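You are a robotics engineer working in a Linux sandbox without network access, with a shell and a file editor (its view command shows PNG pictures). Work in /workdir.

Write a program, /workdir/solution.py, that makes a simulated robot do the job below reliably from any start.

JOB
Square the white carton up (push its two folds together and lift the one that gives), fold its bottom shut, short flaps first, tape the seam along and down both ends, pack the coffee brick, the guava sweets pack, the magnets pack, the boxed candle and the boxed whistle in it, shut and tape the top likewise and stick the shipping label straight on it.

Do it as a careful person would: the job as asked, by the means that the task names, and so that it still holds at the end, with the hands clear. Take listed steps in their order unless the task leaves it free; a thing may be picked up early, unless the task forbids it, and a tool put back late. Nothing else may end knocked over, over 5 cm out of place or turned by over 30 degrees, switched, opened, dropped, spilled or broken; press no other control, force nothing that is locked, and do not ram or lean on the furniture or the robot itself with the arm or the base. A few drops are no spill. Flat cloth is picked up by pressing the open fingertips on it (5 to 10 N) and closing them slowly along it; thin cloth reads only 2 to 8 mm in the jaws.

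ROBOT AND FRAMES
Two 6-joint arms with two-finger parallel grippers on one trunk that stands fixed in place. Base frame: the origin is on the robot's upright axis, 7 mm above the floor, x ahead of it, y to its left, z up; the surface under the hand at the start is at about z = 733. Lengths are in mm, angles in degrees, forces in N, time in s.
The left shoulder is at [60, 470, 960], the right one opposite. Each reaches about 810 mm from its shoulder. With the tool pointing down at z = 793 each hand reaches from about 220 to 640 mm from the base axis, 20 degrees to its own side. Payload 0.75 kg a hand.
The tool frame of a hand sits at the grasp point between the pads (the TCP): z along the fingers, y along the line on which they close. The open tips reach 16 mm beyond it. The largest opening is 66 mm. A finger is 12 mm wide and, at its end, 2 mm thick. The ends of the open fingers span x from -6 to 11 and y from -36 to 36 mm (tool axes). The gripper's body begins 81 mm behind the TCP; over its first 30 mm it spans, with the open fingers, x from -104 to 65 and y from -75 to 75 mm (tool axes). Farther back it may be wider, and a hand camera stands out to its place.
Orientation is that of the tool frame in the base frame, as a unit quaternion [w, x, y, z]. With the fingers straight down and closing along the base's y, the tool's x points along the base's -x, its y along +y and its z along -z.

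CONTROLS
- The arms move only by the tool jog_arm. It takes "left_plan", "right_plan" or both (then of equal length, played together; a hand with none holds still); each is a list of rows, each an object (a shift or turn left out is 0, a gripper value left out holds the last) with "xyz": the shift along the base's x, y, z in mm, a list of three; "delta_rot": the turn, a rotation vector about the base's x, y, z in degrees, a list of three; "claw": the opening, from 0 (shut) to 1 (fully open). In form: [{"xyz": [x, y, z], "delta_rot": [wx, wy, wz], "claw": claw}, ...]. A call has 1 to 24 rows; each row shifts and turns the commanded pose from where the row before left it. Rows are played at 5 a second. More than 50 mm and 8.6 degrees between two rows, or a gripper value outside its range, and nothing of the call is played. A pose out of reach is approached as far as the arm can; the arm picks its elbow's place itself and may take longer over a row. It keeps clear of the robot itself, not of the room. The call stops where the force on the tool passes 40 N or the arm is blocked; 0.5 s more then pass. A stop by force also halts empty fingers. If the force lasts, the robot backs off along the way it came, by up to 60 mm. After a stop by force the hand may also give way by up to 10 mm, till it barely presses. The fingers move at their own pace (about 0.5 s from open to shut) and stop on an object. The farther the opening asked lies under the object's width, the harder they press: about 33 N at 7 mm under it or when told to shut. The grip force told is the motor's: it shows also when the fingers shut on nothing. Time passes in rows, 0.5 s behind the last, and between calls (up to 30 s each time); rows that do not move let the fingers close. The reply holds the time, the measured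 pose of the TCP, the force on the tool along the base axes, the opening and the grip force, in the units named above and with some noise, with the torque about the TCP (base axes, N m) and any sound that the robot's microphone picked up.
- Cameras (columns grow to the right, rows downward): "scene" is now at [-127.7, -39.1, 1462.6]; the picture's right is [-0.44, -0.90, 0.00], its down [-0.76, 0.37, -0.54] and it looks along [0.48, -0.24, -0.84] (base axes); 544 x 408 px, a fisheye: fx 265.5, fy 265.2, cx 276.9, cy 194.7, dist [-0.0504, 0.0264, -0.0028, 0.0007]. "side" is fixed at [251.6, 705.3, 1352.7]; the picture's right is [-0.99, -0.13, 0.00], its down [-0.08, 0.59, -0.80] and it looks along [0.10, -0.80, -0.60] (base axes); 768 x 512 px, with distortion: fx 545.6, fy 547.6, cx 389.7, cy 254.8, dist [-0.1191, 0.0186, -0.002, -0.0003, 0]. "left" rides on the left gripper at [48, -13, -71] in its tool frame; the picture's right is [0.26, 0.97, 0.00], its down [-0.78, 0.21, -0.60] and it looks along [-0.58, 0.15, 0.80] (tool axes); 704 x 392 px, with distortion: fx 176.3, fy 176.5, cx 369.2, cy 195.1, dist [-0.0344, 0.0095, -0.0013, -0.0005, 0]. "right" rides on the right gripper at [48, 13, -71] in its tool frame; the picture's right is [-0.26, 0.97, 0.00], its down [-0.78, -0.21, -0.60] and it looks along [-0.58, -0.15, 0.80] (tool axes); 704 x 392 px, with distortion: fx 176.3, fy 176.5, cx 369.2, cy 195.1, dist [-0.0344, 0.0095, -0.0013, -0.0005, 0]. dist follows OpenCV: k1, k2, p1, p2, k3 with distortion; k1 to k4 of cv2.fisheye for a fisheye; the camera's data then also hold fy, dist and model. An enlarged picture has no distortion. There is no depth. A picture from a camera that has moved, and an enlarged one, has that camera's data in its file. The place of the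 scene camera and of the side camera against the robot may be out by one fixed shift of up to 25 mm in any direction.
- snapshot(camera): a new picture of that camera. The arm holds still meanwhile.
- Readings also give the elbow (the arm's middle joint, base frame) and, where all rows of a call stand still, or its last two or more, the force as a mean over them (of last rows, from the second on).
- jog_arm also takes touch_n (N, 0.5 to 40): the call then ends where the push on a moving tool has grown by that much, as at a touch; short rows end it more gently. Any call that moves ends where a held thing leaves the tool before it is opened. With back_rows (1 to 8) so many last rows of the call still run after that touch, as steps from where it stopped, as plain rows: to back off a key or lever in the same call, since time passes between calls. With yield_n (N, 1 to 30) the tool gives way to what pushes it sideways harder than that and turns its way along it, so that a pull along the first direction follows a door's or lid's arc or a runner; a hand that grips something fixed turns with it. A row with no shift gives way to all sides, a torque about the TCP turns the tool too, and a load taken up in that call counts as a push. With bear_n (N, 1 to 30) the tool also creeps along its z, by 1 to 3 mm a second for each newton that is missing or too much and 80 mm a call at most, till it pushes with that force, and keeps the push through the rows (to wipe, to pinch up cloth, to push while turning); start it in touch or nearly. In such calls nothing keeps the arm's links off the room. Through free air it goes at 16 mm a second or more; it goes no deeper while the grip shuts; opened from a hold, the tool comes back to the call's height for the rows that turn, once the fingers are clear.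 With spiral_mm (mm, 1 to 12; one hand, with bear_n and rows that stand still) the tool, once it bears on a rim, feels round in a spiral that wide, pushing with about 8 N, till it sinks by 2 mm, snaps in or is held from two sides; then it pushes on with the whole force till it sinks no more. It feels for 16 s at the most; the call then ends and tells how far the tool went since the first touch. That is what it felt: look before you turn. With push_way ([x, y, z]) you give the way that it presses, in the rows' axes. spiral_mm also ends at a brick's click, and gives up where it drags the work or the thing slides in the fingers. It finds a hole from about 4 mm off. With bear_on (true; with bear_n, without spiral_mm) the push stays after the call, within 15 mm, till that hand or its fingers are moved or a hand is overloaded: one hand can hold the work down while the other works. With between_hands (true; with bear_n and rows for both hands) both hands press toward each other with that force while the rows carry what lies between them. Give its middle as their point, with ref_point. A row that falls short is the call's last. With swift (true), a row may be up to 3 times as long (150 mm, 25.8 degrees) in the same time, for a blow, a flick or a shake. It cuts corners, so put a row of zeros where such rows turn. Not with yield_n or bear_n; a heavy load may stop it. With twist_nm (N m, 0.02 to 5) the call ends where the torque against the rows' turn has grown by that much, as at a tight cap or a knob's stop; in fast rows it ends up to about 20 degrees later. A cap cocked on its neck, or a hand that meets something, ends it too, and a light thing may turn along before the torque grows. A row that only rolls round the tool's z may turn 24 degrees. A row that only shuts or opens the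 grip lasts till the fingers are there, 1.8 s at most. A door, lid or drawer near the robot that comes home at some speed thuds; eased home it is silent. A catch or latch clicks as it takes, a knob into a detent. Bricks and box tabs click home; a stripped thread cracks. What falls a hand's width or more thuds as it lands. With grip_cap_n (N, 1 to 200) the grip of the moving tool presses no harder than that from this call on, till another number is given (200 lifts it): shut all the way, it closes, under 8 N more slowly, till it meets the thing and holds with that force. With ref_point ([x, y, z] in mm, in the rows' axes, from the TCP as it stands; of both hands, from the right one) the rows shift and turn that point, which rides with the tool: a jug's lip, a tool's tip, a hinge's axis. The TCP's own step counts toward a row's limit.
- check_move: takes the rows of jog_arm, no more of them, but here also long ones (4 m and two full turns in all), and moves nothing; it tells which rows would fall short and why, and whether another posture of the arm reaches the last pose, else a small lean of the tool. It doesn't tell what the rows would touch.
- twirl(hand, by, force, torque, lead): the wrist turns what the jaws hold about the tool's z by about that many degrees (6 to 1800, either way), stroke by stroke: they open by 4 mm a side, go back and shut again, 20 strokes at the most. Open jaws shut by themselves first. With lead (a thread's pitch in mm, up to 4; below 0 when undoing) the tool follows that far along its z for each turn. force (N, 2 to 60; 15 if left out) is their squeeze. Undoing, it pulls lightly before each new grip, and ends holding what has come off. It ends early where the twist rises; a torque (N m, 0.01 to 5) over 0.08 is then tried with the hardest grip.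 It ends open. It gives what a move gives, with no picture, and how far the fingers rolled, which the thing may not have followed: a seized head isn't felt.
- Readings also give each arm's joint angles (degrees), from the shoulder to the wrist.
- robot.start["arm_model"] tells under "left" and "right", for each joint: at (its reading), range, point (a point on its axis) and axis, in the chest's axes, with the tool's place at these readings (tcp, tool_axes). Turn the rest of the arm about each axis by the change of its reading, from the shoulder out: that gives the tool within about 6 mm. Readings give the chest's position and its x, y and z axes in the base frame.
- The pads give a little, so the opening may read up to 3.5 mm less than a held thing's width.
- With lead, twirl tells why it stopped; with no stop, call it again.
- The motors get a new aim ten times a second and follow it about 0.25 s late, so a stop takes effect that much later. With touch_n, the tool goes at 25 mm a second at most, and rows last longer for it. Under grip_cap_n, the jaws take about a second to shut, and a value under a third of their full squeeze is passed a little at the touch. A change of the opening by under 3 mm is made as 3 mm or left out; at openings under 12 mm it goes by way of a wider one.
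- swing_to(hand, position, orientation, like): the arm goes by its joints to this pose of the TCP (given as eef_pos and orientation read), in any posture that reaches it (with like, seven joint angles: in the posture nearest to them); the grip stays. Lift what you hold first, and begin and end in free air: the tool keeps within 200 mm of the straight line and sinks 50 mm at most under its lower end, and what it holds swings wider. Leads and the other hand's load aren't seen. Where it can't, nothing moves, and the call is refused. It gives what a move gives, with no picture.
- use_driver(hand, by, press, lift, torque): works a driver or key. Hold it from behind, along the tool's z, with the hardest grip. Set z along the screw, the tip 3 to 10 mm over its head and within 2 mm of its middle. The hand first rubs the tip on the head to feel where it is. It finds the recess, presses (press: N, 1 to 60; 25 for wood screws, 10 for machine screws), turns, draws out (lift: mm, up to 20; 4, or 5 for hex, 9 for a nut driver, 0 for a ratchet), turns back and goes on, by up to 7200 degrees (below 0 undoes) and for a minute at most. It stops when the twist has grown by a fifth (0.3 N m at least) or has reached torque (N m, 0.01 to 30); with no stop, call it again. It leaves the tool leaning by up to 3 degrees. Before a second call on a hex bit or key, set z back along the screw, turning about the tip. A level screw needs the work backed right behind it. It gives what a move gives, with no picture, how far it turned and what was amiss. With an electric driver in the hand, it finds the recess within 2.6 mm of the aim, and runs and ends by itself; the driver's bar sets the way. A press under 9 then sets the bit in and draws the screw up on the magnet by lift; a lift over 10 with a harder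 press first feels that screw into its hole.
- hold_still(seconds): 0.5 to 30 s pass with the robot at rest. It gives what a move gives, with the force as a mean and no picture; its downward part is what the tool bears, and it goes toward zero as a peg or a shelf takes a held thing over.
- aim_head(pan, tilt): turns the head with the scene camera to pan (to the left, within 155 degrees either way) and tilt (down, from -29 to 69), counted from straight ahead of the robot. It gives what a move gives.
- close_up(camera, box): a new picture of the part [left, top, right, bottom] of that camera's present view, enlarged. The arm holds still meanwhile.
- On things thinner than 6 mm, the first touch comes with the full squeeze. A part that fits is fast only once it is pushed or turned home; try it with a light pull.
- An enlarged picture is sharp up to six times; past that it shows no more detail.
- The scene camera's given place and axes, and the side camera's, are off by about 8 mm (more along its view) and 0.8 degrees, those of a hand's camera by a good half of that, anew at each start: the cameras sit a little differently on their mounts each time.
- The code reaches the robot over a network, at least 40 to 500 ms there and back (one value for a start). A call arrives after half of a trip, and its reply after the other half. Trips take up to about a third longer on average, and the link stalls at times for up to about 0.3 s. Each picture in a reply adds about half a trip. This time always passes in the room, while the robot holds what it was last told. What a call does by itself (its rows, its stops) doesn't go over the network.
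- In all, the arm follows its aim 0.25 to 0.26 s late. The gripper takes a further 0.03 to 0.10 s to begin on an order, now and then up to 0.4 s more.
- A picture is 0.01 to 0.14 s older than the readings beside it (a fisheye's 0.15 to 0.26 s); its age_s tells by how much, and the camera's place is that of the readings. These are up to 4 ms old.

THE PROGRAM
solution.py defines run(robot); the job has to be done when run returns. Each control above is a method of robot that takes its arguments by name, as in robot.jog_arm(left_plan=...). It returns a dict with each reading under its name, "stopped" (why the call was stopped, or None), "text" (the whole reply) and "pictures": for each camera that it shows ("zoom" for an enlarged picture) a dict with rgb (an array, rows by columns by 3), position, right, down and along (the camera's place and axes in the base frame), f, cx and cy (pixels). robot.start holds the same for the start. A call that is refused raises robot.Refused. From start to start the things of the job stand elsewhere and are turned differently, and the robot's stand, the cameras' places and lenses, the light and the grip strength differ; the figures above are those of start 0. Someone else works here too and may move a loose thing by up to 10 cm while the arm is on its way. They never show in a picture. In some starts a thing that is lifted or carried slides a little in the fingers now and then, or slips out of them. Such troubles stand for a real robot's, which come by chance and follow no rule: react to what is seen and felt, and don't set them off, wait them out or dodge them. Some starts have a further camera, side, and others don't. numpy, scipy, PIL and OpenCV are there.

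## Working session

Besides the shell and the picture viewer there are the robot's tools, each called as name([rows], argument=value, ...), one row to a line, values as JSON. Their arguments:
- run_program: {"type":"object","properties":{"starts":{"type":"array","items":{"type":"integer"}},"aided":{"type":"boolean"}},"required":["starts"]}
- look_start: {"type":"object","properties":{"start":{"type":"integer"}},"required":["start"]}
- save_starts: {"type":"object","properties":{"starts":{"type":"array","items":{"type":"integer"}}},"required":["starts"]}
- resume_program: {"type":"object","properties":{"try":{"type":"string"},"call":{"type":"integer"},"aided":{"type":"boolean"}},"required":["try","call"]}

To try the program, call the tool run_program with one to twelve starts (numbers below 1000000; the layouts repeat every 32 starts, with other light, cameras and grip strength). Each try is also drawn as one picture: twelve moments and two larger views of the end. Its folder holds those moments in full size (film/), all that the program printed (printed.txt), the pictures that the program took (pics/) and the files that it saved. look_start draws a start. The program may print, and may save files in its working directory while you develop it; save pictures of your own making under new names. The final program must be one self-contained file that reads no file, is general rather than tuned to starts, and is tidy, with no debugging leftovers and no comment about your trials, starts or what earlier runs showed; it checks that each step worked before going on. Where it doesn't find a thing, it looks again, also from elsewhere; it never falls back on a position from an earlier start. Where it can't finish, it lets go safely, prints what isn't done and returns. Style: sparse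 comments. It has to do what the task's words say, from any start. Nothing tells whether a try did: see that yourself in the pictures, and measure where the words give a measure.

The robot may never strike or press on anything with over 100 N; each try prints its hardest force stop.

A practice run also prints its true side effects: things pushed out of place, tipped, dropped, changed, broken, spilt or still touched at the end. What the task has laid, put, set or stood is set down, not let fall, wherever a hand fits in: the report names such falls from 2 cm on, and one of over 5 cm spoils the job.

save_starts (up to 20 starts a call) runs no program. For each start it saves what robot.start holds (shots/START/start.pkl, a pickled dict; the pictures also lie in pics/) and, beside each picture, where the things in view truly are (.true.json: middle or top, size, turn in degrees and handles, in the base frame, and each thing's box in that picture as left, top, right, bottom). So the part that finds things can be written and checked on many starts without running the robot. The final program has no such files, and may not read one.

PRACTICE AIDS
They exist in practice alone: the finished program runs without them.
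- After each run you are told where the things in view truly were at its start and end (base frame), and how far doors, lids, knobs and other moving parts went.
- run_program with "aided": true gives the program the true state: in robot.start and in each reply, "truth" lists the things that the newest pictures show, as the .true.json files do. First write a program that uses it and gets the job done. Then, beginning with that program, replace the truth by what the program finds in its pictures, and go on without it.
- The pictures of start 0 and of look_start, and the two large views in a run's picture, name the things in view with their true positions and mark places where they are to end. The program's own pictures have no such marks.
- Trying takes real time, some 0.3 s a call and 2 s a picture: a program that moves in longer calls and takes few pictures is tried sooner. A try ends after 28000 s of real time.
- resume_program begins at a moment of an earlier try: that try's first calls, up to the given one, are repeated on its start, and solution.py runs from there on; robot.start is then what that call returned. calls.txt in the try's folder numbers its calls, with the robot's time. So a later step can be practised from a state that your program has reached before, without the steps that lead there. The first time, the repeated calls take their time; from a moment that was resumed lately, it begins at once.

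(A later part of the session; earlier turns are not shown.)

```bash
cd /workdir && cat src/a_geometry.py src/b_arm.py src/e_room.py
```

```text
"""Square up, tape, pack, close and label a carton with two soft arms. Units: mm, degrees, N."""
import itertools
from contextlib import suppress
from functools import partial

import cv2
import numpy as np
from scipy.ndimage import map_coordinates
from scipy.optimize import least_squares
from scipy.spatial.transform import Rotation

# ---------------------------------------------------------------- geometry

X, Y, Z = np.eye(3)
DOWN = np.diag([-1.0, 1.0, -1.0])
norm = np.linalg.norm


class Failed(Exception):
    pass


def succeeds(action):
    with suppress(Failed):
        action()
        return True
    return False


def vec(*values):
    return np.array(values, float)


def unit(v):
    return np.asarray(v, float) / norm(v)


def sin(a):
    return np.sin(np.radians(a))


def cos(a):
    return np.cos(np.radians(a))


def atan2(y, x):
    return np.degrees(np.arctan2(y, x))


def acos(c):
    return np.degrees(np.arccos(np.clip(c, -1, 1)))


def wrap(a, period=360):
    return (a + period / 2) % period - period / 2


def turning(i, j, a):
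    """Turns axis i toward axis j, by one angle or by each of an array."""
    R = np.zeros(np.shape(a) + (3, 3))
    R[..., i, i] = R[..., j, j] = cos(a)
    R[..., j, i] = sin(a)
    R[..., i, j] = -R[..., j, i]
    R[..., 3 - i - j, 3 - i - j] = 1
    return R


rx, ry, rz = partial(turning, 1, 2), partial(turning, 2, 0), partial(turning, 0, 1)


def rot(w):
    return cv2.Rodrigues(np.radians(np.asarray(w, float)))[0]


def rotvec(R):
    return np.degrees(cv2.Rodrigues(np.ascontiguousarray(R))[0][:, 0])


def pose(p=(0, 0, 0), R=None):
    T = np.eye(4)
    T[:3, 3] = p
    if R is not None:
        T[:3, :3] = R
    return T


def inv(T):
    return pose(-T[:3, :3].T @ T[:3, 3], T[:3, :3].T)


def apply(T, points):
    return np.asarray(points, float) @ T[:3, :3].T + T[:3, 3]


def shifted(T, d):
    return pose(T[:3, 3] + d, T[:3, :3])


def nudged(T, x):
    return pose(T[:3, 3] + x[:3], rot(x[3:6]) @ T[:3, :3])


def offset(A, B):
    """The shift and turn that nudge pose A to pose B."""
    return np.r_[B[:3, 3] - A[:3, 3], rotvec(B[:3, :3] @ A[:3, :3].T)]


def axes(z, y):
    z = unit(z)
    x = unit(np.cross(y, z))
    return np.stack([x, np.cross(z, x), z], 1)


def heading(v):
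    return atan2(v[1], v[0])


def between(A, B, step=25.0, turn=5.0):
    d = offset(A, B)
    n = int(max(norm(d[:3]) / step, norm(d[3:]) / turn)) + 1
    return [nudged(A, d * (i + 1) / n) for i in range(n)]


def through(poses, step=25.0, turn=5.0):
    return [T for A, B in zip(poses, poses[1:]) for T in between(A, B, step, turn)]


def box_corners(size):
    return np.array(list(itertools.product((-0.5, 0.5), repeat=3))) * size
# ---------------------------------------------------------------- arms

ELBOW = vec(59.55, 0, 300)
UPPER_ARM, FOREARM, HAND = norm(ELBOW), 300.0, 199.7
REACH = 594.0
JOINT_MIN = vec(-170, -100, 28, -171, -101, -171)
JOINT_MAX = vec(170, 67, 174, 171, 122, 171)
DEAD_BAND = vec(0.16, 0.97, 0.42, 0.12, 0.2, 0.15)
STIFFNESS = vec(2.5, 4.5, 4.0, 1.2, 1.5, 0.4)  # N m per degree
TIP = 16.0
OPENING = 66.0


class Arm:
    """Kinematics of one arm. Poses and joints are true ones; the motors read them `error` short."""

    held = np.zeros((0, 4))
    opening = OPENING
    strain = 0
    bends = (1, -1)

    def __init__(self, name, reply):
        self.name = name
        self.side = 1 if name == "left" else -1
        self.shoulder = vec(60, 470 * self.side, 960)
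        self.error = np.zeros(6)
        self.mount = np.zeros(6)
        self.lean = np.zeros(6)
        self.load = None
        self.read(reply)
        self.command = self.forward(self.q + self.sag(self.q))
        self.aim = self.q

    def read(self, reply):
        w, x, y, z = reply[self.name + "_orientation"]
        self.read_pose = pose(reply[self.name + "_eef_pos"], Rotation.from_quat([x, y, z, w]).as_matrix())
        q = np.delete(reply[self.name + "_joint angles"], 2)
        J = self.jacobian(q)[:3]
        miss = self.read_pose[:3, 3] - self.forward(q)[:3, 3]
        self.read_q = q + J.T @ np.linalg.solve(J @ J.T + np.eye(3), miss)
        self.width = reply[self.name + "_gripper_width"]
        self.force = np.array(reply[self.name + "_force"])

    @property
    def q(self):
        return self.read_q + self.error

    @property
    def pose(self):
        return self.forward(self.q)

    @property
    def target(self):
        return self.forward(self.aim)

    def chain(self, q):
        s, q = -self.side, np.transpose(q)
        waist = rz(s * q[0])
        elbow = self.shoulder + waist @ ry(q[1]) @ ELBOW
        forearm = waist @ ry(q[1] + q[2]) @ rz(s * q[3])
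        wrist = elbow + FOREARM * forearm[..., 2]
        T = np.zeros(q.shape[1:] + (4, 4)) + np.eye(4)
        T[..., :3, :3] = forearm @ ry(q[4]) @ rz(s * q[5])
        T[..., :3, 3] = wrist + HAND * T[..., :3, 2]
        return waist, elbow, forearm, wrist, T

    def forward(self, q):
        return self.chain(q)[4]

    def jacobian(self, q):
        """Shift (mm) and turn (degrees) of the tool for one degree of each joint."""
        waist, elbow, forearm, wrist, T = self.chain(q)
        s = -self.side
        about = np.array([s * Z, waist[:, 1], waist[:, 1], s * forearm[:, 2], forearm[:, 1], s * T[:3, 2]])
        levers = T[:3, 3] - np.array([self.shoulder, self.shoulder, elbow, wrist, wrist, wrist])
        return np.c_[np.radians(np.cross(about, levers)), about].T

    def joints(self, poses, bend):
        """Joints for poses with the wrist bent one way, or None if one is out of reach."""
        s, T = -self.side, np.array(poses)
        w = T[:, :3, 3] - HAND * T[:, :3, 2] - self.shoulder
        d = norm(w, axis=1)
        if d.max() > REACH:
            return None
        slope = acos(w[:, 2] / d)
        lift = acos((UPPER_ARM**2 + d * d - FOREARM**2) / (2 * UPPER_ARM * d))
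        drop = acos((FOREARM**2 + d * d - UPPER_ARM**2) / (2 * FOREARM * d))
        shoulder = slope - lift - atan2(ELBOW[0], ELBOW[2])
        M = np.moveaxis(ry(-slope - drop) @ rz(-heading(w.T)) @ T[:, :3, :3], 0, 2)
        q = np.stack([s * heading(w.T), shoulder, slope + drop - shoulder, s * atan2(bend * M[1, 2], bend * M[0, 2]),
                      bend * acos(M[2, 2]), s * atan2(bend * M[2, 1], -bend * M[2, 0])], 1)
        return q if self.allows(q) else None

    def allows(self, q):
        return np.all((q - self.error > JOINT_MIN) & (q - self.error < JOINT_MAX))

    def postures(self, T):
        """A hand that holds something keeps the bend of its wrist."""
        bends = [np.sign(self.aim[4])] if len(self.held) else self.bends
        return [q[0] for q in (self.joints([T], bend) for bend in bends) if q is not None]

    def track(self, poses, q=None):
        """Joints along a path of poses, or None where the arm cannot follow it."""
        q = self.aim if q is None else q
        path = self.joints(poses, np.sign(q[4]))
        if path is None or np.abs(np.diff(path, axis=0, prepend=[q])).max() > 40 or np.abs(path[:, 4]).min() < 6:
            return None
        return path

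    def sag(self, q):
        """How far the joints have to be sent on to bear the arm's own weight."""
        waist, elbow, _, wrist, T = self.chain(q)
        out = np.diff([self.shoulder, elbow, wrist, T[:3, 3]], axis=0) @ waist[:, 0] / 300
        lift = self.jacobian(q)[2]
        return vec(0, out @ [-0.9, -0.8, -0.15], out @ [0, -0.35, -0.2], 0.125 * lift[3], 0.065 * lift[4],
                   -0.25 * self.side * T[2, 1])

    def give(self, q, force, point=(0, 0, 0)):
        """How far the joints yield to a force that acts at a point of the tool."""
        lever = self.forward(q)[:3, :3] @ point
        J = self.jacobian(q)
        return (np.degrees(J[:3]).T @ force + J[3:].T @ np.cross(lever, force)) / 1000 / STIFFNESS

    def order(self, q, push):
        """The pose to command so that the joints come to q in spite of friction, load and push."""
        strain = np.zeros(6)
        if self.load is not None:
            strain += self.give(q, self.load[0] * Z, self.load[1])
        if push is not None:
            strain += self.give(q, push[:3], push[3:])
        self.lean = np.clip(self.lean + (q + strain - self.aim - self.strain) / (0.1 if push is None else 0.2), -1, 1)
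        self.aim, self.strain = q, strain
        return self.forward(q - self.error + self.sag(q) + strain + DEAD_BAND * self.lean)

    def learn(self, gain=0.7):
        """A miss in free air tells that the robot's commanded pose is not quite where it is taken to be."""
        self.command = nudged(self.command, gain * offset(self.target, self.pose))


class Stroke:
    """Joints for each row of a move, with the opening (mm) and the push (force, tool point) to go with them."""

    def __init__(self, arm, joints, width=None, push=None):
        if joints is None:
            raise Failed(f"the {arm.name} arm does not reach")
        self.arm, self.joints = arm, list(joints)
        self.widths = None if width is None else np.broadcast_to(width, len(self.joints))
        self.pushes = None if push is None else np.broadcast_to(push, (len(self.joints), 6))

    def order(self, i):
        i = min(i, len(self.joints) - 1)
        T = self.arm.order(self.joints[i], None if self.pushes is None else self.pushes[i])
        return T, None if self.widths is None else self.widths[i]


def stroke(arm, poses, width=None, push=None):
    return Stroke(arm, arm.track(poses), width, push)


def pushing(force, point=(0, 0, TIP)):
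    return np.r_[force, point]


class Body:
    """The robot with its two arms and its cameras."""

    def __init__(self, robot):
        self.robot = robot
        self.left, self.right = self.arms = Arm("left", robot.start), Arm("right", robot.start)
        self.head_error, self.balance = np.zeros(6), {}
        self.views = {name: Picture(data) for name, data in robot.start["pictures"].items()}
        self.on_tool = {arm.name: inv(arm.read_pose) @ self.views[arm.name].pose for arm in self.arms}

    def other(self, arm):
        return self.right if arm is self.left else self.left

    def call(self, control, **arguments):
        reply = getattr(self.robot, control)(**arguments)
        if "left_eef_pos" in reply:
            for arm in self.arms:
                arm.read(reply)
        return reply

    def move(self, control, arms, **arguments):
        try:
            reply = self.call(control, **arguments)
            trouble = reply["stopped"] or "out of reach" * ("out of reach" in reply["text"])
        except self.robot.Refused as refusal:
            trouble = f"refused: {refusal}"
        if trouble:
            for arm in arms:
                arm.command, arm.aim = arm.read_pose, arm.q
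            raise Failed(f"a move was {trouble}")
        return reply

    def play(self, *strokes, learn=True, **options):
        """Plays strokes together and returns the sounds heard."""
        orders, heard = [], ""
        last = [s.arm.command for s in strokes]
        for i in range(max(len(s.joints) for s in strokes)):
            goals = [s.order(i) for s in strokes]
            steps = [offset(A, B) for A, (B, _) in zip(last, goals)]
            n = int(max(max(norm(d[:3]) / 48, norm(d[3:]) / 8.4) for d in steps)) + 1
            orders += [[(nudged(A, d * (k + 1) / n), w) for A, d, (_, w) in zip(last, steps, goals)] for k in range(n)]
            last = [B for B, _ in goals]
        orders.append(orders[-1])
        for first in range(0, len(orders), 24):
            plans = {s.arm.name + "_plan": [self.row(s.arm, *both[k]) for both in orders[first:first + 24]]
                     for k, s in enumerate(strokes)}
            reply = self.move("jog_arm", [s.arm for s in strokes], **plans, **options)
            heard += "".join(line for line in reply["text"].splitlines() if line.startswith("heard"))
        for s in strokes:
            if learn and s.pushes is None:
                s.arm.learn()
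        return heard

    @staticmethod
    def row(arm, T, width):
        d = offset(arm.command, T)
        arm.command = T
        row = {"xyz": d[:3].tolist(), "delta_rot": d[3:].tolist()}
        if width is not None:
            arm.opening = width
            row["claw"] = float(np.clip(width / OPENING, 0, 1))
        return row

    def swing(self, arm, q):
        """Takes the wrist through its straight position, which rows cannot do."""
        T = arm.command = arm.order(q, None)
        x, y, z, w = Rotation.from_matrix(T[:3, :3]).as_quat()
        self.move("swing_to", [arm], hand=arm.name, position=T[:3, 3].tolist(), orientation=[w, x, y, z],
                  like=np.insert(q - arm.error, 2, 0).tolist())

    def settle(self, *arms, within=1.5, tries=4):
        for _ in range(tries):
            off = [a for a in arms if norm(offset(a.pose, a.target) * [1, 1, 1, 2, 2, 2]) > within]
            if not off:
                break
            self.play(*[Stroke(a, [a.aim]) for a in off])

    def touch_down(self, *arms):
        """Lowers hands that are just over something until they rest on it."""
        def resistance(arm):
            return vec(arm.force[2], (arm.pose - arm.target)[2, 3])

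        limits = {a: resistance(a) + [7, 3.5] for a in arms}
        for _ in range(9):
            moving = [a for a in arms if np.all(resistance(a) < limits[a])]
            if not moving:
                break
            self.lines(*[(a, shifted(a.target, -2 * Z)) for a in moving], learn=False)

    def line(self, arm, *poses, step=25.0, turn=5.0, width=None, push=None, **options):
        return self.play(stroke(arm, through([arm.target, *poses], step, turn), width, push), **options)

    def lines(self, *goals, step=25.0, **options):
        return self.play(*[stroke(arm, between(arm.target, T, step)) for arm, T in goals], **options)

    def grip(self, arm, width, **options):
        arm.opening = width
        rows = [{"claw": float(np.clip(width / OPENING, 0, 1))}] * 3
        self.call("jog_arm", **{arm.name + "_plan": rows}, **options)

    def placed(self, camera, picture):
        """Puts a picture's camera where it truly is."""
        if camera == "scene":
            picture.pose = nudged(picture.read_pose, self.head_error)
        else:
            arm = getattr(self, camera)
            picture.read_q = arm.read_q
            picture.pose = arm.pose @ nudged(self.on_tool[camera], arm.mount)
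        return picture

    def snapshot(self, camera):
        self.views[camera] = Picture(self.call("snapshot", camera=camera)["pictures"][camera])
        return self.placed(camera, self.views[camera].copy())

    def close_up(self, camera, points):
        """An enlarged picture that holds these points."""
        view = self.placed(camera, self.views[camera].copy())
        size = vec(*view.rgb.shape[1::-1])
        uv = np.clip(view.project(points), 0, size)
        half = np.maximum(np.ptp(uv, axis=0) / 2, size / 12)
        middle = np.clip((uv.min(0) + uv.max(0)) / 2, half, size - half)
        box = [int(v) for v in np.r_[middle - half, middle + half]]
        return self.placed(camera, Picture(self.call("close_up", camera=camera, box=box)["pictures"]["zoom"]))
# ---------------------------------------------------------------- shapes and free paths

FINGER = np.array([(3.3 - 3.3 * k + s * (2.5 + 13.5 * k), 1 + 15 * k, 14 - 64 * k, 2.2 + 8.3 * k)
                   for k in (0, 0.1, 0.22, 0.38, 0.56, 0.77, 1) for s in (-1, 1)] + [(-9, 17, -68, 12), (9, 17, -68, 12)])
PALM = np.array([(0, y, -90, 19) for y in (-62, -38, -13, 13, 38, 62)]
                + [(-12, 0, -115, 33), (-52, 0, -128, 18), (-89, 0, -119, 30), (0, 0, -160, 36), (0, 0, -200, 40)])
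LENS = np.array([(53, -13, -85, 13), (32, -8, -88, 9)])
PLATFORM = (pose([-70, 0, 803]), vec(500, 1400, 60))
ARM_BASES = [(pose([60, y, 873]), vec(180, 180, 80)) for y in (-470, 470)]


def arm_spheres(arm, q, width, bare=False):
    """Centres and radii of spheres that cover the arm, its hand and what it holds, for each row of joints."""
    _, elbow, _, wrist, T = arm.chain(np.atleast_2d(q))
    finger = FINGER + [0, width / 2, 0, 0]
    hand = np.vstack([finger, finger * [1, -1, 1, 1], PALM, LENS * [1, arm.side, 1, 1], Arm.held if bare else arm.held])
    links = np.r_[np.linspace(wrist, elbow, 8)[1:], np.linspace(elbow, arm.shoulder, 6)[1:4]].swapaxes(0, 1)
    centres = hand[:, :3] @ T[:, :3, :3].swapaxes(1, 2) + T[:, None, :3, 3]
    return np.hstack([centres, links]), np.r_[hand[:, 3], [38] * 4, [50] * 6]


def gaps(centres, radii, boxes):
    """Distance of each sphere from the nearest box (pose, size), as far as it matters."""
    points, least = centres.reshape(-1, 3), np.full(centres.size // 3, 110.0)
    for T, size in boxes:
        near = ((points - T[:3, 3]) ** 2) @ np.ones(3) < (norm(size) / 2 + 110) ** 2
        d = np.abs(T[:3, :3].T @ (points[near] - T[:3, 3]).T) - size[:, None] / 2
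        least[near] = np.minimum(least[near], norm(np.maximum(d, 0), axis=0) + np.minimum(d.max(0), 0))
    return least.reshape(centres.shape[:-1]) - radii


def lowest(boxes):
    return min(apply(T, box_corners(size))[:, 2].min() for T, size in boxes)


def gap_between(a, b):
    """The least distance of two sets of spheres, row by row."""
    squares = (a[0] ** 2).sum(2)[:, :, None] + (b[0] ** 2).sum(2)[:, None] - 2 * a[0] @ b[0].swapaxes(1, 2)
    return (np.sqrt(np.abs(squares)) - a[1][:, None] - b[1]).min((1, 2))


HALF_LENGTH, HALF_WIDTH, HALF_HEIGHT, FLAP, BOARD = 122.0, 87.0, 50.5, 86.5, 4.0


def hinge(k, end=1, skew=0):
    """Frame of a flap's hinge in the carton's (x along, z to the upper end): x out of the wall, z along the unfolded flap.

    Flaps 0 and 2 are the short ones. The carton is square at a skew of 0 and flat at 88."""
    if k % 2:
        wall = pose((2 - k) * (rz(-skew) @ vec(0, HALF_WIDTH - 2, 0) + 2 * Y), rz(90 * k))
    else:
        wall = pose((1 - k) * HALF_LENGTH * X, rz(90 * k - skew))
    return wall @ pose(R=rx(90 - 90 * end)) @ pose((HALF_HEIGHT if k % 2 else HALF_HEIGHT - BOARD) * Z)


def carton_boxes(C, upper=(0, 0, 0, 0), lower=(0, 0, 0, 0), skew=0):
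    boxes = []
    for k in range(4):
        span = 2 * (HALF_LENGTH if k % 2 else HALF_WIDTH) - BOARD
        top = hinge(k, 1, skew)
        boxes.append((C @ top @ pose(-top[2, 3] * Z), vec(BOARD, span + 2 * BOARD, 2 * top[2, 3])))
        for end, folds in ((1, upper), (-1, lower)):
            boxes.append((C @ hinge(k, end, skew) @ pose(R=ry(-folds[k])) @ pose(FLAP / 2 * Z), vec(BOARD, span, FLAP)))
    return boxes


def pointing(head, pitch, roll=0):
    """Tool axes for fingers that point along a heading and down by a pitch; unrolled, the small camera is below."""
    return rz(head) @ ry(90 + pitch) @ rz(roll)


def fingertip(point, R, y=0.0):
    return pose(point, R) @ pose([-3.3, -y, -TIP])


def backed(T, by):
    return T @ pose([0, 0, -by])


def from_above(T, height):
    return [shifted(T, height * Z), T]


def joint_distance(a, b):
    return norm((a - b) * vec(1.3, 1.3, 1.2, 0.8, 0.8, 0.7), axis=-1)


def free_path(arm, goal, boxes, other, width, margin=25.0):
    """Corners of a path by the joints that keeps clear of the boxes and of the other arm's spheres."""

    def clearance(q):
        spheres = arm_spheres(arm, q, width)
        return np.minimum(gaps(*spheres, boxes).min(1), gap_between(spheres, other) - 20)

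    def clear(a, b):
        line = np.array(joint_line(a, b, 2))
        needed = np.minimum(margin, np.min([c - 3 + joint_distance(line, end) for end, c in ends], 0))
        return all(np.all(clearance(line[::k]) > needed[::k]) for k in (8, 1))

    def near(q):
        if random.random() < 0.5:
            return q + random.normal(size=6) * vec(15, 12, 15, 30, 25, 30) + random.random() * (PARKED - q) * [0.5, 1, 1, 0, 0, 0]
        T = arm.forward(q)
        away = random.uniform(0, 130) * Z - random.uniform(0, 110) * T[:3, 2] + random.normal(size=3) * 12
        path = arm.track(between(T, shifted(T, away)), q)
        return q if path is None else path[-1]

    def straightened(path):
        corners = [path[0]]
        while len(path) > 1:
            path = path[next(i for i in range(len(path) - 1, 0, -1) if i == 1 or clear(path[0], path[i])):]
            corners.append(path[0])
        return np.array(corners)

    random = np.random.default_rng(0)
    ends = [(q, clearance(q)) for q in (arm.aim, goal)]
    if clear(arm.aim, goal):
        return [goal]
    trees, paths = ([[arm.aim]], [[goal]]), []
    for k in range(600):
        mine, theirs = trees[k % 2], trees[1 - k % 2]
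        path = mine[random.integers(len(mine))]
        q = near(path[-1])
        if arm.allows(q) and max(q[4] * np.sign(end[4]) for end, _ in ends) > 20 and clear(path[-1], q):
            mine.append(path + [q])
            nearest = sorted(theirs, key=lambda p: joint_distance(p[-1], q))[:3]
            paths += [straightened((mine[-1] + rest[::-1])[::1 - 2 * (k % 2)]) for rest in nearest if clear(q, rest[-1])][:1]
        if len(paths) > (7 if len(arm.held) else 1):
            break
    return list(min(paths, key=lambda p: joint_distance(p[1:], p[:-1]).sum())[1:]) if paths else None


def travel(body, boxes, *goals):
    """Takes arms to (arm, joints, opening) through free air, together where they do not meet."""
    for order in (goals, goals[::-1]):
        at = {a: (a.aim, a.width) for a in body.arms}
        strokes = []
        for arm, goal, width in order:
            widest = max(arm.width, width or 0)
            corners = free_path(arm, goal, boxes, arm_spheres(body.other(arm), *at[body.other(arm)]), widest)
            if corners is None:
                break
            rows = [q for a, b in zip([arm.aim] + corners, corners) for q in joint_line(a, b, 4.5 if arm.load else 6.5) + [b]]
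            late = np.linspace(-1, 2, len(rows)) > 0
            strokes.append(Stroke(arm, rows, None if width is None else np.where(late, width, arm.opening)))
            at[arm] = goal, widest
        else:
            break
    else:
        raise Failed("no free way for the " + " and ".join(g[0].name for g in goals) + " arm")
    flips = any(s.arm.aim[4] * q[4] < 0 for s in strokes for q in s.joints)
    if len(strokes) == 2 and not flips and all(
            gap_between(*[arm_spheres(s.arm, s.joints[min(i, len(s.joints) - 1)], OPENING) for s in strokes])[0] > 50
            for i in range(max(len(s.joints) for s in strokes))):
        body.play(*strokes)
        return
    for s in strokes:
        bends = [np.sign(q[4]) * (abs(q[4]) > 14 or q is s.joints[-1]) for q in s.joints]
        for bend, rows in itertools.groupby(range(len(bends)), bends.__getitem__):
            rows = list(rows)
            if bend * s.arm.aim[4] < 0:
                body.swing(s.arm, s.joints[rows[0]])
            if bend:
                body.play(Stroke(s.arm, [s.joints[i] for i in rows], None if s.widths is None else s.widths[rows]))


def entry(arm, poses):
    """Joints at the first of these poses from which the arm can follow them all, or None."""
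    path = [poses[0]] + through(poses)
    tracks = [np.array(t) for t in (arm.track(path, q) for q in arm.postures(poses[0])) if t is not None]

    def cost(t):
        return joint_distance(t[0], arm.aim) + 20 * max(0, np.abs(t[:, [3, 5]]).max() - 155)

    return min(tracks, key=cost)[0] if tracks else None


def ease(arm, joints, boxes, width, others=(), touching=()):
    """Scores a path: clear of boxes, the other arm's spheres, the joints' limits and the straight wrist.

    The fingertips may meet the `touching` boxes."""
    some = joints[np.unique(np.linspace(0, len(joints) - 1, 9).astype(int))]
    centres, radii = arm_spheres(arm, some, width)
    clear = min(15, gaps(centres, radii, boxes).min(), gaps(centres[:, radii > 8], radii[radii > 8], touching).min(),
                *[gap_between((centres, radii), other).min() - 5 for other in others])
    if gaps(centres, radii, [PLATFORM]).min() < 30:  # the robot keeps off its platform by the motors' readings
        clear = min(clear, gaps(*arm_spheres(arm, some - arm.error, width, bare=True), [PLATFORM]).min() + 2)
    read = joints - arm.error
    room = np.minimum(read - JOINT_MIN - [0, 0, 5, 0, 0, 0], JOINT_MAX - read).min()
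    straight = np.abs(joints[:, 4]).min()
    return (clear + 0.6 * min(room - 12, 0) + 0.6 * min(straight - 22, 0) - 3 * (joints[0, 4] * arm.aim[4] < 0)
            - 0.01 * joint_distance(joints[0], arm.aim))


def ranked(arm, plan, choices, *surroundings, **more):
    """Score, arguments and first joints of each way to follow the poses that plan() gives, the easiest first."""
    found = []
    for choice in itertools.product(*choices):
        poses = plan(*choice)
        for q in arm.postures(poses[0]):
            joints = arm.track([poses[0]] + through(poses, 50, 12), q)
            if joints is not None:
                found.append((ease(arm, joints, *surroundings, **more), choice, q))
    return sorted(found, key=lambda f: -f[0])


def easiest(arm, plan, choices, *surroundings, enough=np.inf):
    """Of ways that are easy enough, the one with the smallest arguments is taken."""
    found = ranked(arm, plan, choices, *surroundings)
    if not found:
        raise Failed(f"the {arm.name} arm does not reach")
    score, choice, q = max(found, key=lambda way: (min(way[0], enough), -norm(way[1])))
    log("easiest", arm.name, choice, score, ii(q), worst(arm, arm.track(plan(*choice)[:1] + through(plan(*choice), 50, 12), q), *surroundings[:2]))
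    return choice, q
```

```bash
cd /workdir && cat src/g_sight.py src/l_places.py src/m_job.py
```

```text
# ---------------------------------------------------------------- finding the things

TABLE = vec(750, 1210)
THINGS = {"coffee brick": ((100, 55, 36), "red"), "guava sweets pack": ((100, 50, 30), "pink"), "boxed candle": ((85, 40, 38), "yellow"),
          "boxed whistle": ((60, 45, 34), "green"), "magnets pack": ((70, 50, 24), "blue")}
GUN_SOLIDS = [block((127, 20.5, 31), "red", (-88, -17, 29), 11), Solid(circle(36, 8, 54.5), 5, 54, "tape"),
              Solid(circle(36, 8, 37.5), 53, 54.3, "red"), Solid(circle(141, -52, 12, 10), 54, 58, "black"),
              Solid([*circle(141, -52, 12.5, 10), (75, -25), (80, 0)], 5, 53, "tape")]
GUN_SPAN = box_corners([370, 170, 90]) + 29 * Z
LABEL_SOLIDS = [block((114, 76, 0.4), "white", piece=12)]
CARTON_SOLIDS = [block(size, "grey", piece=28) for _, size in carton_boxes(np.eye(4))]


def rectangle(size, middle=(0, 0)):
    return box_corners([*size[:2], 0])[::2, :2] + middle


def fit_pose(pictures, T, solids, spread, pivot=np.eye(4)):
    """The pose near T of a rigid thing; the spread is that of shifts and turns along the axes of its pivot."""
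    def model(x):
        return [T @ pivot @ nudged(np.eye(4), x) @ inv(pivot)] * len(solids)
    x, found, seen = fit(pictures, solids, model, spread)
    return model(x)[0], found, seen


def on_table(shift, turn):
    return shift, shift, 0.7, 0.2, 0.2, turn


def merit(fit):
    *_, found, seen = fit
    return found - 0.45 * seen


best_fit = partial(max, key=merit)


def sure(found, seen, least):
    return found >= max(least, 0.52 * seen)


def fit_fallen(pictures, T, solids, count=20000):
    """The pose of a thing that may rest any way up, if the first picture shows its main colour at T."""
    random, ray = np.random.default_rng(0), T[:3, 3] - pictures[0].eye
    turns = Rotation.from_quat(random.normal(size=(count, 4))).as_matrix()
    spots = random.choice(np.vstack([random.choice(s.pieces[:, 0], (500, 4)).mean(1) for s in solids if s.colour == solids[0].colour]), count)
    places = T[:3, 3] + random.uniform(-20, 50, (count, 1)) * ray / ray[2] - np.einsum("nij,nj->ni", turns, spots)
    cover = 0
    for solid, colour in zip(solids, (solids[0].colour, "not wood")):
        inner = 0.8 * random.choice(solid.pieces[:, 0], 40) + 0.2 * solid.pieces.mean((0, 1))
        shown, seen = colour_at(pictures, inner @ turns.swapaxes(1, 2) + places[:, None], colour)
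        cover += (shown - 0.3 * seen).mean(1)
    fits = [(pose(places[k], turns[k]), 0, 0) for k in np.argsort(cover)[-70:]]
    for number, spread in ((70, 14), (12, 12), (4, 5)) if cover.max() > 0 else ():
        fits = sorted((fit_pose(pictures, T, solids, [spread] * 6) for T, _, _ in fits[-number:]), key=merit)
    return fits[-1]


def levelled(T, height):
    return pose([*T[:2, 3], height], rz(heading(T[:3, 0])))


def face_up(T, size):
    """The same box with its z axis up, or toward the robot if it stands on end."""
    roll = max(range(0, 360, 90), key=lambda a: T[:3, :3] @ rx(a) @ Z @ [-0.2, 0, 1])
    return T @ pose(R=rx(roll)), size[[0, 2, 1]] if roll % 180 else size


def find_platform(pictures):
    """The arms' platform ends where its even grey gives way to the table."""
    T, size = PLATFORM
    across = np.arange(-20, 21)
    points = apply(T, size / 2 * [1, 0, 1]) + across[:, None, None] * X + np.arange(-300, 301, 4)[:, None] * Y
    changes = sum(np.abs(np.diff(np.float32(p.sample(points)), axis=0)).sum((1, 2)) for p in pictures)
    return shifted(T, across[changes.argmax()] * X), size


def find_table(picture, height):
    """Pose and size of the table's top."""
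    plan = Plan(height, (0, -1000), (1100, 800), 8.0)
    T, = candidates([picture], plan, {"table": rectangle(TABLE)}, range(-30, 31), share=0.5)
    shown, seen = colour_at([picture], plan.points, "table")
    local, limits = apply(inv(T), plan.points)[..., :2], np.array([-TABLE / 2, TABLE / 2])

    def score(limits):
        return ((shown - seen / 2) * ramp(np.minimum(local - limits[0], limits[1] - local).min(2), plan.cell)).sum()

    for edge in np.eye(4).reshape(4, 2, 2):
        limits = max((limits + edge * d for d in sorted(range(-96, 97, 4), key=abs)), key=score)
    return T @ pose([*limits.mean(0), 0]), limits[1] - limits[0]


def find_leaflet(picture, top):
    """The box of the instructions that lean at the back of the table, if they are seen."""
    lean, size = pose(133 * Z, ry(27)), vec(4, 420, 297)
    refine = partial(fit_pose, [picture], solids=[block(size, "grey", piece=24)], pivot=inv(lean))
    T = best_fit(refine(top @ pose([x, y, 0]) @ lean, spread=on_table(35, 3)) for x in (110, 170, 230) for y in range(-350, 351, 70))[0]
    T, found, seen = refine(T, spread=on_table(10, 3))
    log("leaflet", found, seen, ii(apply(inv(top), T[:3, 3])))
    return [(T, size + 12)] if found > max(20, 0.75 * seen) else []


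def lying(C):
    return abs(C[2, 2]) < 0.5


def skewed(C, skew, to):
    return C @ ground_frame(np.eye(4), skew) @ inv(ground_frame(np.eye(4), to)) if lying(C) else C


def seated(height, C, skew, upper, lower):
    """The state of a carton that rests at this height. Its upper end is the one that faces up or the robot."""
    if C[2, 2] < C[2, 1]:
        C, skew, upper, lower = C @ pose(R=rx(180)), -skew, lower[[0, 3, 2, 1]], 45 * np.round(upper[[0, 3, 2, 1]] / 45)
    return shifted(C, (height - lowest(carton_boxes(C, 0 * upper, lower, skew))) * Z), skew, upper, lower


def fit_carton(pictures, C, skew, upper, lower, shift=14, turn=4, bend=6):
    """Pose, skew and folds of the carton on the table near these."""
    def state(x):
        return nudged(skewed(C, skew, skew + x[3]), vec(*x[:2], 0, 0, 0, x[2])), skew + x[3], upper + x[4:]

    def model(x):
        T, skew, upper = state(x)
        return [T for T, _ in carton_boxes(T, upper, lower, skew)]

    loose = np.where((upper > 15) & (np.abs(upper - 90) > 3), bend, 1.0) if skew < 80 else [0.1] * 4
    x, found, seen = fit(pictures, CARTON_SOLIDS, model, [shift, shift, turn, 0.1 if skew > 85 else bend if lying(C) else 1.5, *loose])
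    return *state(x), lower, found, seen


def fit_flaps(pictures, C, skew, upper, lower):
    """As fit_carton, for flaps that may stand at any angle."""
    best = fit_carton(pictures, *fit_carton(pictures, C, skew, upper, lower)[:4])
    for k, proof in ((1, 6), (3, 3), (0, 3), (2, 3)) if best[1] < 45 else ():
        if k % 2 and not lying(C) or best[2][1::2].max() < 25:
            other = best_fit(fit_carton(pictures, *best[:2], np.where(np.arange(4) == k, fold, best[2]), lower, bend=12)
                             for fold in (0, 45, 90 if k % 2 else 95))
            best = other if merit(other) > merit(best) + proof else best
    return best


def search_carton(pictures, C, skew, upper, lower):
    """As fit_flaps, for a carton that has been pushed about, has toppled or has sunk together."""
    table = lowest(carton_boxes(C, 0 * upper, lower, skew))
    states = [seated(table, C @ pose(R=rx(roll)), skew, upper, lower) for roll in (0, 90, -90) if abs(skew) < 15 or not roll]
    if lying(C) and upper[1] < 30:
        states += [(skewed(C, skew, to), to, upper * (to < 45), lower) for to in (FLAT, 60, 30, 4) if abs(to - skew) > 5]
    for reach, step, turns in (50, 50, [0]), (180, 60, (-40, -20, 0, 20, 40)):
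        moves = itertools.product(*[range(-reach, reach + 1, step)] * 2, [0], [0], [0], turns)
        fits = sorted((fit_carton(pictures, nudged(T, move), *shape, 25, 10, 10) for move in moves for T, *shape in states), key=merit)
        best = fit_flaps(pictures, *best_fit(fit_carton(pictures, *rough[:4]) for rough in fits[-6:])[:4])
        if best[4] > 0.66 * best[5]:
            break
    return best
# ---------------------------------------------------------------- where the work is done


def patch(job, place, length, depth, middle=(0, 0)):
    """A box on the table, around or beside the carton's place (x, y, heading)."""
    return carton_pose(*place[:2], job.table + 15, place[2]) @ pose([*middle, 0]), vec(length, depth, 400)


def distance_between(box, boxes):
    T, size = box
    grid = [np.linspace(-s / 2, s / 2, int(s / 12) + 2) for s in size[:2]]
    return gaps(apply(T, list(itertools.product(*grid, [0]))), 0, boxes).min()


def squaring_area(job, place):
    """What the flat carton sweeps on its way to a place, and the room for the fingers at its folds."""
    return ([patch(job, at, 420, 274) for at in np.linspace(place_of(job.carton), place, 4)[1:-1]]
            + [patch(job, place, 440, 294), patch(job, place, 540, 80, (-10, 0))])


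def choose_places(job):
    """The arms serve the carton only near these places; of them the ones with most room are taken."""
    fixtures = job.fixtures()

    def footing(place, length, depth):
        T, size = patch(job, place, length, depth)
        return min(job.inland(apply(T, box_corners(size))).min(), 0)

    def for_squaring(place):
        area = squaring_area(job, place)
        room = min(distance_between(box, area) for box in fixtures)
        moves = sum(distance_between(box, area) < 0 for box in job.things.values())
        return min(room, 8) + 2 * min(room, 0) + footing(place, 480, 40) - 3 * moves - distance_from(job.carton, place) / 25

    def for_work(place):
        area = [patch(job, place, 250, 180), patch(job, place, 110, 80, (-175, 0))]
        room = min(distance_between(box, area) for box in fixtures)
        return min(room, 30) + min(room, 12) + footing(place, 220, 150) - abs(place[0] - 365) / 8 - abs(place[1] + 140) / 5

    def for_packing(place):
        room = min(distance_between(box, [patch(job, place, 250, 180)]) for box in fixtures)
        return min(room, 60) + footing(place, 240, 200) - abs(place[0] - 335) / 5

    grid = itertools.product
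    job.places = {
        "squaring": max([(least + more, y, head) for (least, head), more, y in
                         grid([(378, 74), (366, 78), (384, 82), (404, 86)], (0, 15, 30, 50), range(-160, 21, 20))], key=for_squaring),
        "work": max([(x, y, 108 + (y + 140) / 7) for x, y in grid(range(315, 396, 10), range(-170, -104, 10))], key=for_work),
        "packing": max([(x, 15 + (x - 335) * 0.6, 97) for x in range(315, 396, 10)], key=for_packing)}
# ---------------------------------------------------------------- what is known of the work

CAMERAS = "scene", "left", "right"


class Job:
    def __init__(self, body, table):
        self.body, self.table = body, table
        self.top = self.carton = self.gun = self.gun_home = self.label = self.label_grip = self.carried = None
        self.skew, self.upper, self.lower = FLAT, np.zeros(4), np.zeros(4)
        self.things, self.packed, self.places = {}, {}, {}
        self.platform, self.leaflet, self.overview = PLATFORM, [], []
        self.tape_laid = self.label_laid = False

    @property
    def lid(self):
        """The frame of the shut upper face: x to the left end, y toward the robot."""
        return self.carton @ pose([0, 0, HALF_HEIGHT + BOARD / 2])

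    @property
    def gun_held(self):
        return any(arm.load for arm in self.body.arms)

    def furniture(self):
        return [(pose([600, 0, self.table - 50]), vec(1200, 2000, 100)), self.platform, *ARM_BASES]

    def fixtures(self, *without):
        boxes = list(self.leaflet)
        if self.label is not None and "label" not in without:
            boxes.append((self.label @ pose([14, 0, -37]), vec(144, 120, 76)))
        if self.gun is not None and not self.gun_held and "tape gun" not in without:
            boxes += [(self.gun @ pose(middle), vec(*size)) for middle, size in GUN_BOXES]
        return boxes

    def room(self, *without):
        boxes = self.furniture() + self.fixtures(*without) + [box for name, box in self.things.items() if name not in without]
        if self.carton is not None and "carton" not in without:
            boxes += carton_boxes(self.carton, self.upper, self.lower, self.skew)
        return boxes

    def inland(self, points):
        """How far these points lie within the table's edge."""
        return (self.top[1] / 2 - np.abs(apply(inv(self.top[0]), points)[..., :2])).min(-1)

    def fly(self, *goals, without=()):
        """Takes arms to (arm, joints or the poses to follow next, opening) through free air."""
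        goals = [(arm, entry(arm, to) if isinstance(to, list) else to, width) for arm, to, width in goals]
        for arm, q, _ in goals:
            if q is None:
                raise Failed(f"the {arm.name} arm does not reach")
        self.overview = []
        travel(self.body, self.room(*without), *goals)

    def park(self, *arms):
        away = [(arm, PARKED, OPENING) for arm in arms or self.body.arms if joint_distance(arm.aim, PARKED) > 10 and not len(arm.held)]
        if away:
            self.fly(*away)

    def look(self, camera, name=None, points=None):
        """A picture, enlarged around the points if they are far, with all that may hide the named thing in it."""
        body = self.body
        wide = points is None or camera != "scene" and norm(points.mean(0) - getattr(body, camera).pose[:3, 3]) < 180
        picture = body.snapshot(camera) if wide else body.close_up(camera, points)
        picture.balanced = np.float32(picture.rgb * body.balance[camera])
        centres, radii = zip(*[arm_spheres(arm, arm.q, arm.width, bare=True) for arm in body.arms])
        picture.spheres = np.hstack(centres)[0], np.hstack(radii)
        picture.boxes = [(self.platform[0], self.platform[1] + 4)] + (self.room(name)[2:] if name else [])
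        return picture

    def whole_table(self):
        self.overview = self.overview or [self.look("scene", None, part + self.table * Z) for part in TABLE_PARTS]
        return self.overview

    def likely(self, name, height, outlines, turns, pictures):
        plan = Plan(self.table + height, cell=4.0)
        free = np.minimum(self.inland(plan.points) + 25, gaps(plan.points, 0, self.fixtures(name))) > 12
        return candidates(pictures, plan, outlines, turns, 3, free)

    def seek(self, name, span, refine, expected, guesses=None, hands=(), solids=None):
        """What refine(pictures, pose) finds at the expected pose, or else at one of the guesses for the whole table.

        Given its solids, the thing is also sought as it might have fallen."""
        def closely(T, cameras, least=23, refine=refine, span=span):
            result = refine([self.look(camera, name, apply(T, span)) for camera in cameras], T)
            if sure(*result[-2:], least):
                yield result

        def sightings():
            if expected is not None:
                yield from closely(expected, ["scene"] + [arm.name for arm in hands], 14)
            for cameras in (CAMERAS[:1], CAMERAS) if guesses else ():
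                self.park()
                pictures = self.whole_table() + [self.look(camera) for camera in cameras[1:]]
                for T in guesses(pictures) + [expected] * (expected is not None):
                    yield from closely(T, cameras)
            if guesses and solids:
                for T in self.likely(name, 25, {solids[0].colour: circle(0, 0, 30)}, [0], pictures):
                    yield from closely(T, CAMERAS, refine=partial(fit_fallen, solids=solids), span=box_corners([2.2, 2.2, 0.6]) * span.max())

        fair = []
        for *state, found, seen in sightings():
            fair.append((found / seen, state))
            if found > 0.64 * seen:
                break
        if not fair:
            raise Failed(f"the {name} is not to be seen")
        return max(fair, key=lambda sighting: sighting[0])[1]

    def see_carton(self, *hands, anywhere=False, by=fit_carton):
        def refine(pictures, C):
            return by(pictures, C, *shape)

        def guesses(pictures):
            if self.carton is None:
                outline = {"white": rectangle((414, 270))}
                return [T @ pose(R=rx(-90)) for T in self.likely("carton", 7, outline, range(45, 136, 5), pictures)]
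            C, *shape[:], _, _ = search_carton(pictures, self.carton, self.skew, self.upper, self.lower)
            return [C]

        if self.carton is not None:
            self.carton, self.skew, self.upper, self.lower = seated(self.table, self.carton, self.skew, self.upper, self.lower)
        shape = [self.skew, self.upper, self.lower]
        boxes = carton_boxes(np.eye(4), self.upper, self.lower, self.skew)
        if anywhere or by is not fit_carton:
            boxes += carton_boxes(np.eye(4), skew=50 * anywhere)
        span = np.vstack([apply(T, box_corners(size + 50)) for T, size in boxes])
        self.carton, self.skew, self.upper, self.lower = self.seek("carton", span, refine, self.carton, anywhere and guesses, hands)
        return self.carton

    def see_gun(self, *hands, anywhere=False):
        def guesses(pictures):
            parts = {"red": rectangle((136, 40), (-88, -17)), "not wood": circle(36, 8, 64)}
            return [shifted(T, -32 * Z) for T in self.likely("tape gun", 32, parts, range(0, 360, 10), pictures)]

        def refine(pictures, T):
            if self.lies_flat(T):
                return fit_pose(pictures, levelled(T, self.table), GUN_SOLIDS, on_table(12, 6))
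            return fit_pose(pictures, T, GUN_SOLIDS, [6] * 6)

        self.gun, = self.seek("tape gun", GUN_SPAN, refine, self.gun, anywhere and guesses, hands, GUN_SOLIDS)
        return self.gun

    def lies_flat(self, T, height=0):
        return norm(offset(T, levelled(T, self.table + height))) < 12

    def see_label(self, *hands, anywhere=False):
        def guesses(pictures):
            feeder = {"black": rectangle((200, 140))}
            return [T @ pose([-20, 0, 37]) for T in self.likely("label", 38, feeder, range(-60, 61, 10), pictures)]

        refine = partial(fit_pose, solids=LABEL_SOLIDS, spread=on_table(14, 10))
        self.label, = self.seek("label", box_corners([220, 190, 0]), refine, self.label, anywhere and guesses, hands)
        return self.label

    def see_thing(self, name, *hands, anywhere=False):
        place, size = self.things.get(name, (None, vec(*THINGS[name][0])))
        solids = [block(size, THINGS[name][1], piece=12)]

        def refine(pictures, T):
            ground = levelled(T, self.table + 11 * self.on_flat_carton(T))
            sides = [pose(size[2] / 2 * Z)] + [pose(size[1] / 2 * Z, rx(90))] * int(anywhere and abs(size[1] - size[2]) > 5)
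            starts = [(ground @ pose(R=rz(turn)) @ side, on_table(10, 14)) for side in sides for turn in (0, -35, 35, 90)[:1 + 3 * anywhere]]
            starts += [(T, [6] * 6)] * (not self.lies_flat(T, size[2] / 2))
            return best_fit(fit_pose(pictures, T, solids, spread) for T, spread in starts)

        guesses = partial(self.likely, name, size[2] / 2, {solids[0].colour: rectangle(size + 20)}, range(0, 180, 15))
        T, = self.seek(name, box_corners([180, 180, 40]), refine, place, anywhere and guesses, hands, solids)
        self.things[name] = face_up(T, size)
        return self.things[name]

    def on_flat_carton(self, T, margin=0):
        return self.skew > 75 and np.all(np.abs(apply(inv(self.carton), T[:3, 3]))[::2] + margin < [207, 135])

    def see_held(self, name, arm, grip):
        """The grip that the hand truly has on a thing."""
        size = self.things[name][1]
        askew = np.clip(3 * (arm.width - size[1]), 1.5, 14)
        refine = partial(fit_pose, solids=[block(size, THINGS[name][1], piece=12)], spread=(7, 1.5, 6, askew, 12, askew), pivot=grip)
        T, = self.seek(name, box_corners(size + 70), refine, arm.pose @ inv(grip), hands=[arm])
        return inv(T) @ arm.pose

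    def see_held_gun(self, arm, grip, sags=(0,)):
        def refine(pictures, T):
            pivot = grip @ pose([3.5, 0, 6.6])
            return best_fit(fit_pose(pictures, T @ pivot @ pose(R=ry(-sag)) @ inv(pivot), GUN_SOLIDS, (6, 6, 6, 3, 6, 4), pivot)
                            for sag in sags)

        T, = self.seek("tape gun", GUN_SPAN, refine, arm.pose @ inv(grip))
        return inv(T) @ arm.pose

    def see_held_label(self):
        """Finds the grip on the label as it will be once that lies flat."""
        pinch, right, grip = pose(LABEL_PINCH), self.body.right, self.label_grip

        def refine(pictures, hanging):
            def model(x, droop=LABEL_DROOP):
                return [right.pose @ inv(grip) @ pinch @ pose(x[:3], rz(x[3]) @ ry(droop + x[4]) @ rx(x[5])) @ inv(pinch)]
            x, found, seen = fit(pictures, LABEL_SOLIDS, model, (5, 10, 2, 8, 8, 2))
            return model(x * [1, 1, 0, 1, 0, 0], 0)[0], found, seen

        T, = self.seek("label", box_corners([170, 150, 70]) - 35 * Z, refine, right.pose @ inv(grip))
        self.label_grip = inv(T) @ right.pose
        return self.label_grip

    def see_stuck_label(self):
        refine = partial(fit_pose, solids=LABEL_SOLIDS, spread=on_table(10, 8))
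        T, = self.seek("label", box_corners([220, 190, 0]), refine, self.lid @ pose(LABEL_SPOT + Z))
        return inv(self.lid) @ T

    def survey(self):
        wide = self.look("scene")
        self.platform = find_platform(self.whole_table())
        self.top = find_table(wide, self.table)
        self.leaflet = find_leaflet(wide, self.top[0])
        for see in self.sightings():
            see(anywhere=True)
        self.gun_home = self.gun

    def sightings(self):
        yield partial(self.see_carton, by=fit_flaps)
        if self.label_grip is None:
            yield self.see_label
        if not self.gun_held:
            yield self.see_gun
        yield from [partial(self.see_thing, name) for name in THINGS if name not in self.packed]

    def look_round(self):
        """What is hidden is taken to lie where it was last seen."""
        for see in self.sightings():
            with suppress(Failed):
                see(anywhere=True)
```

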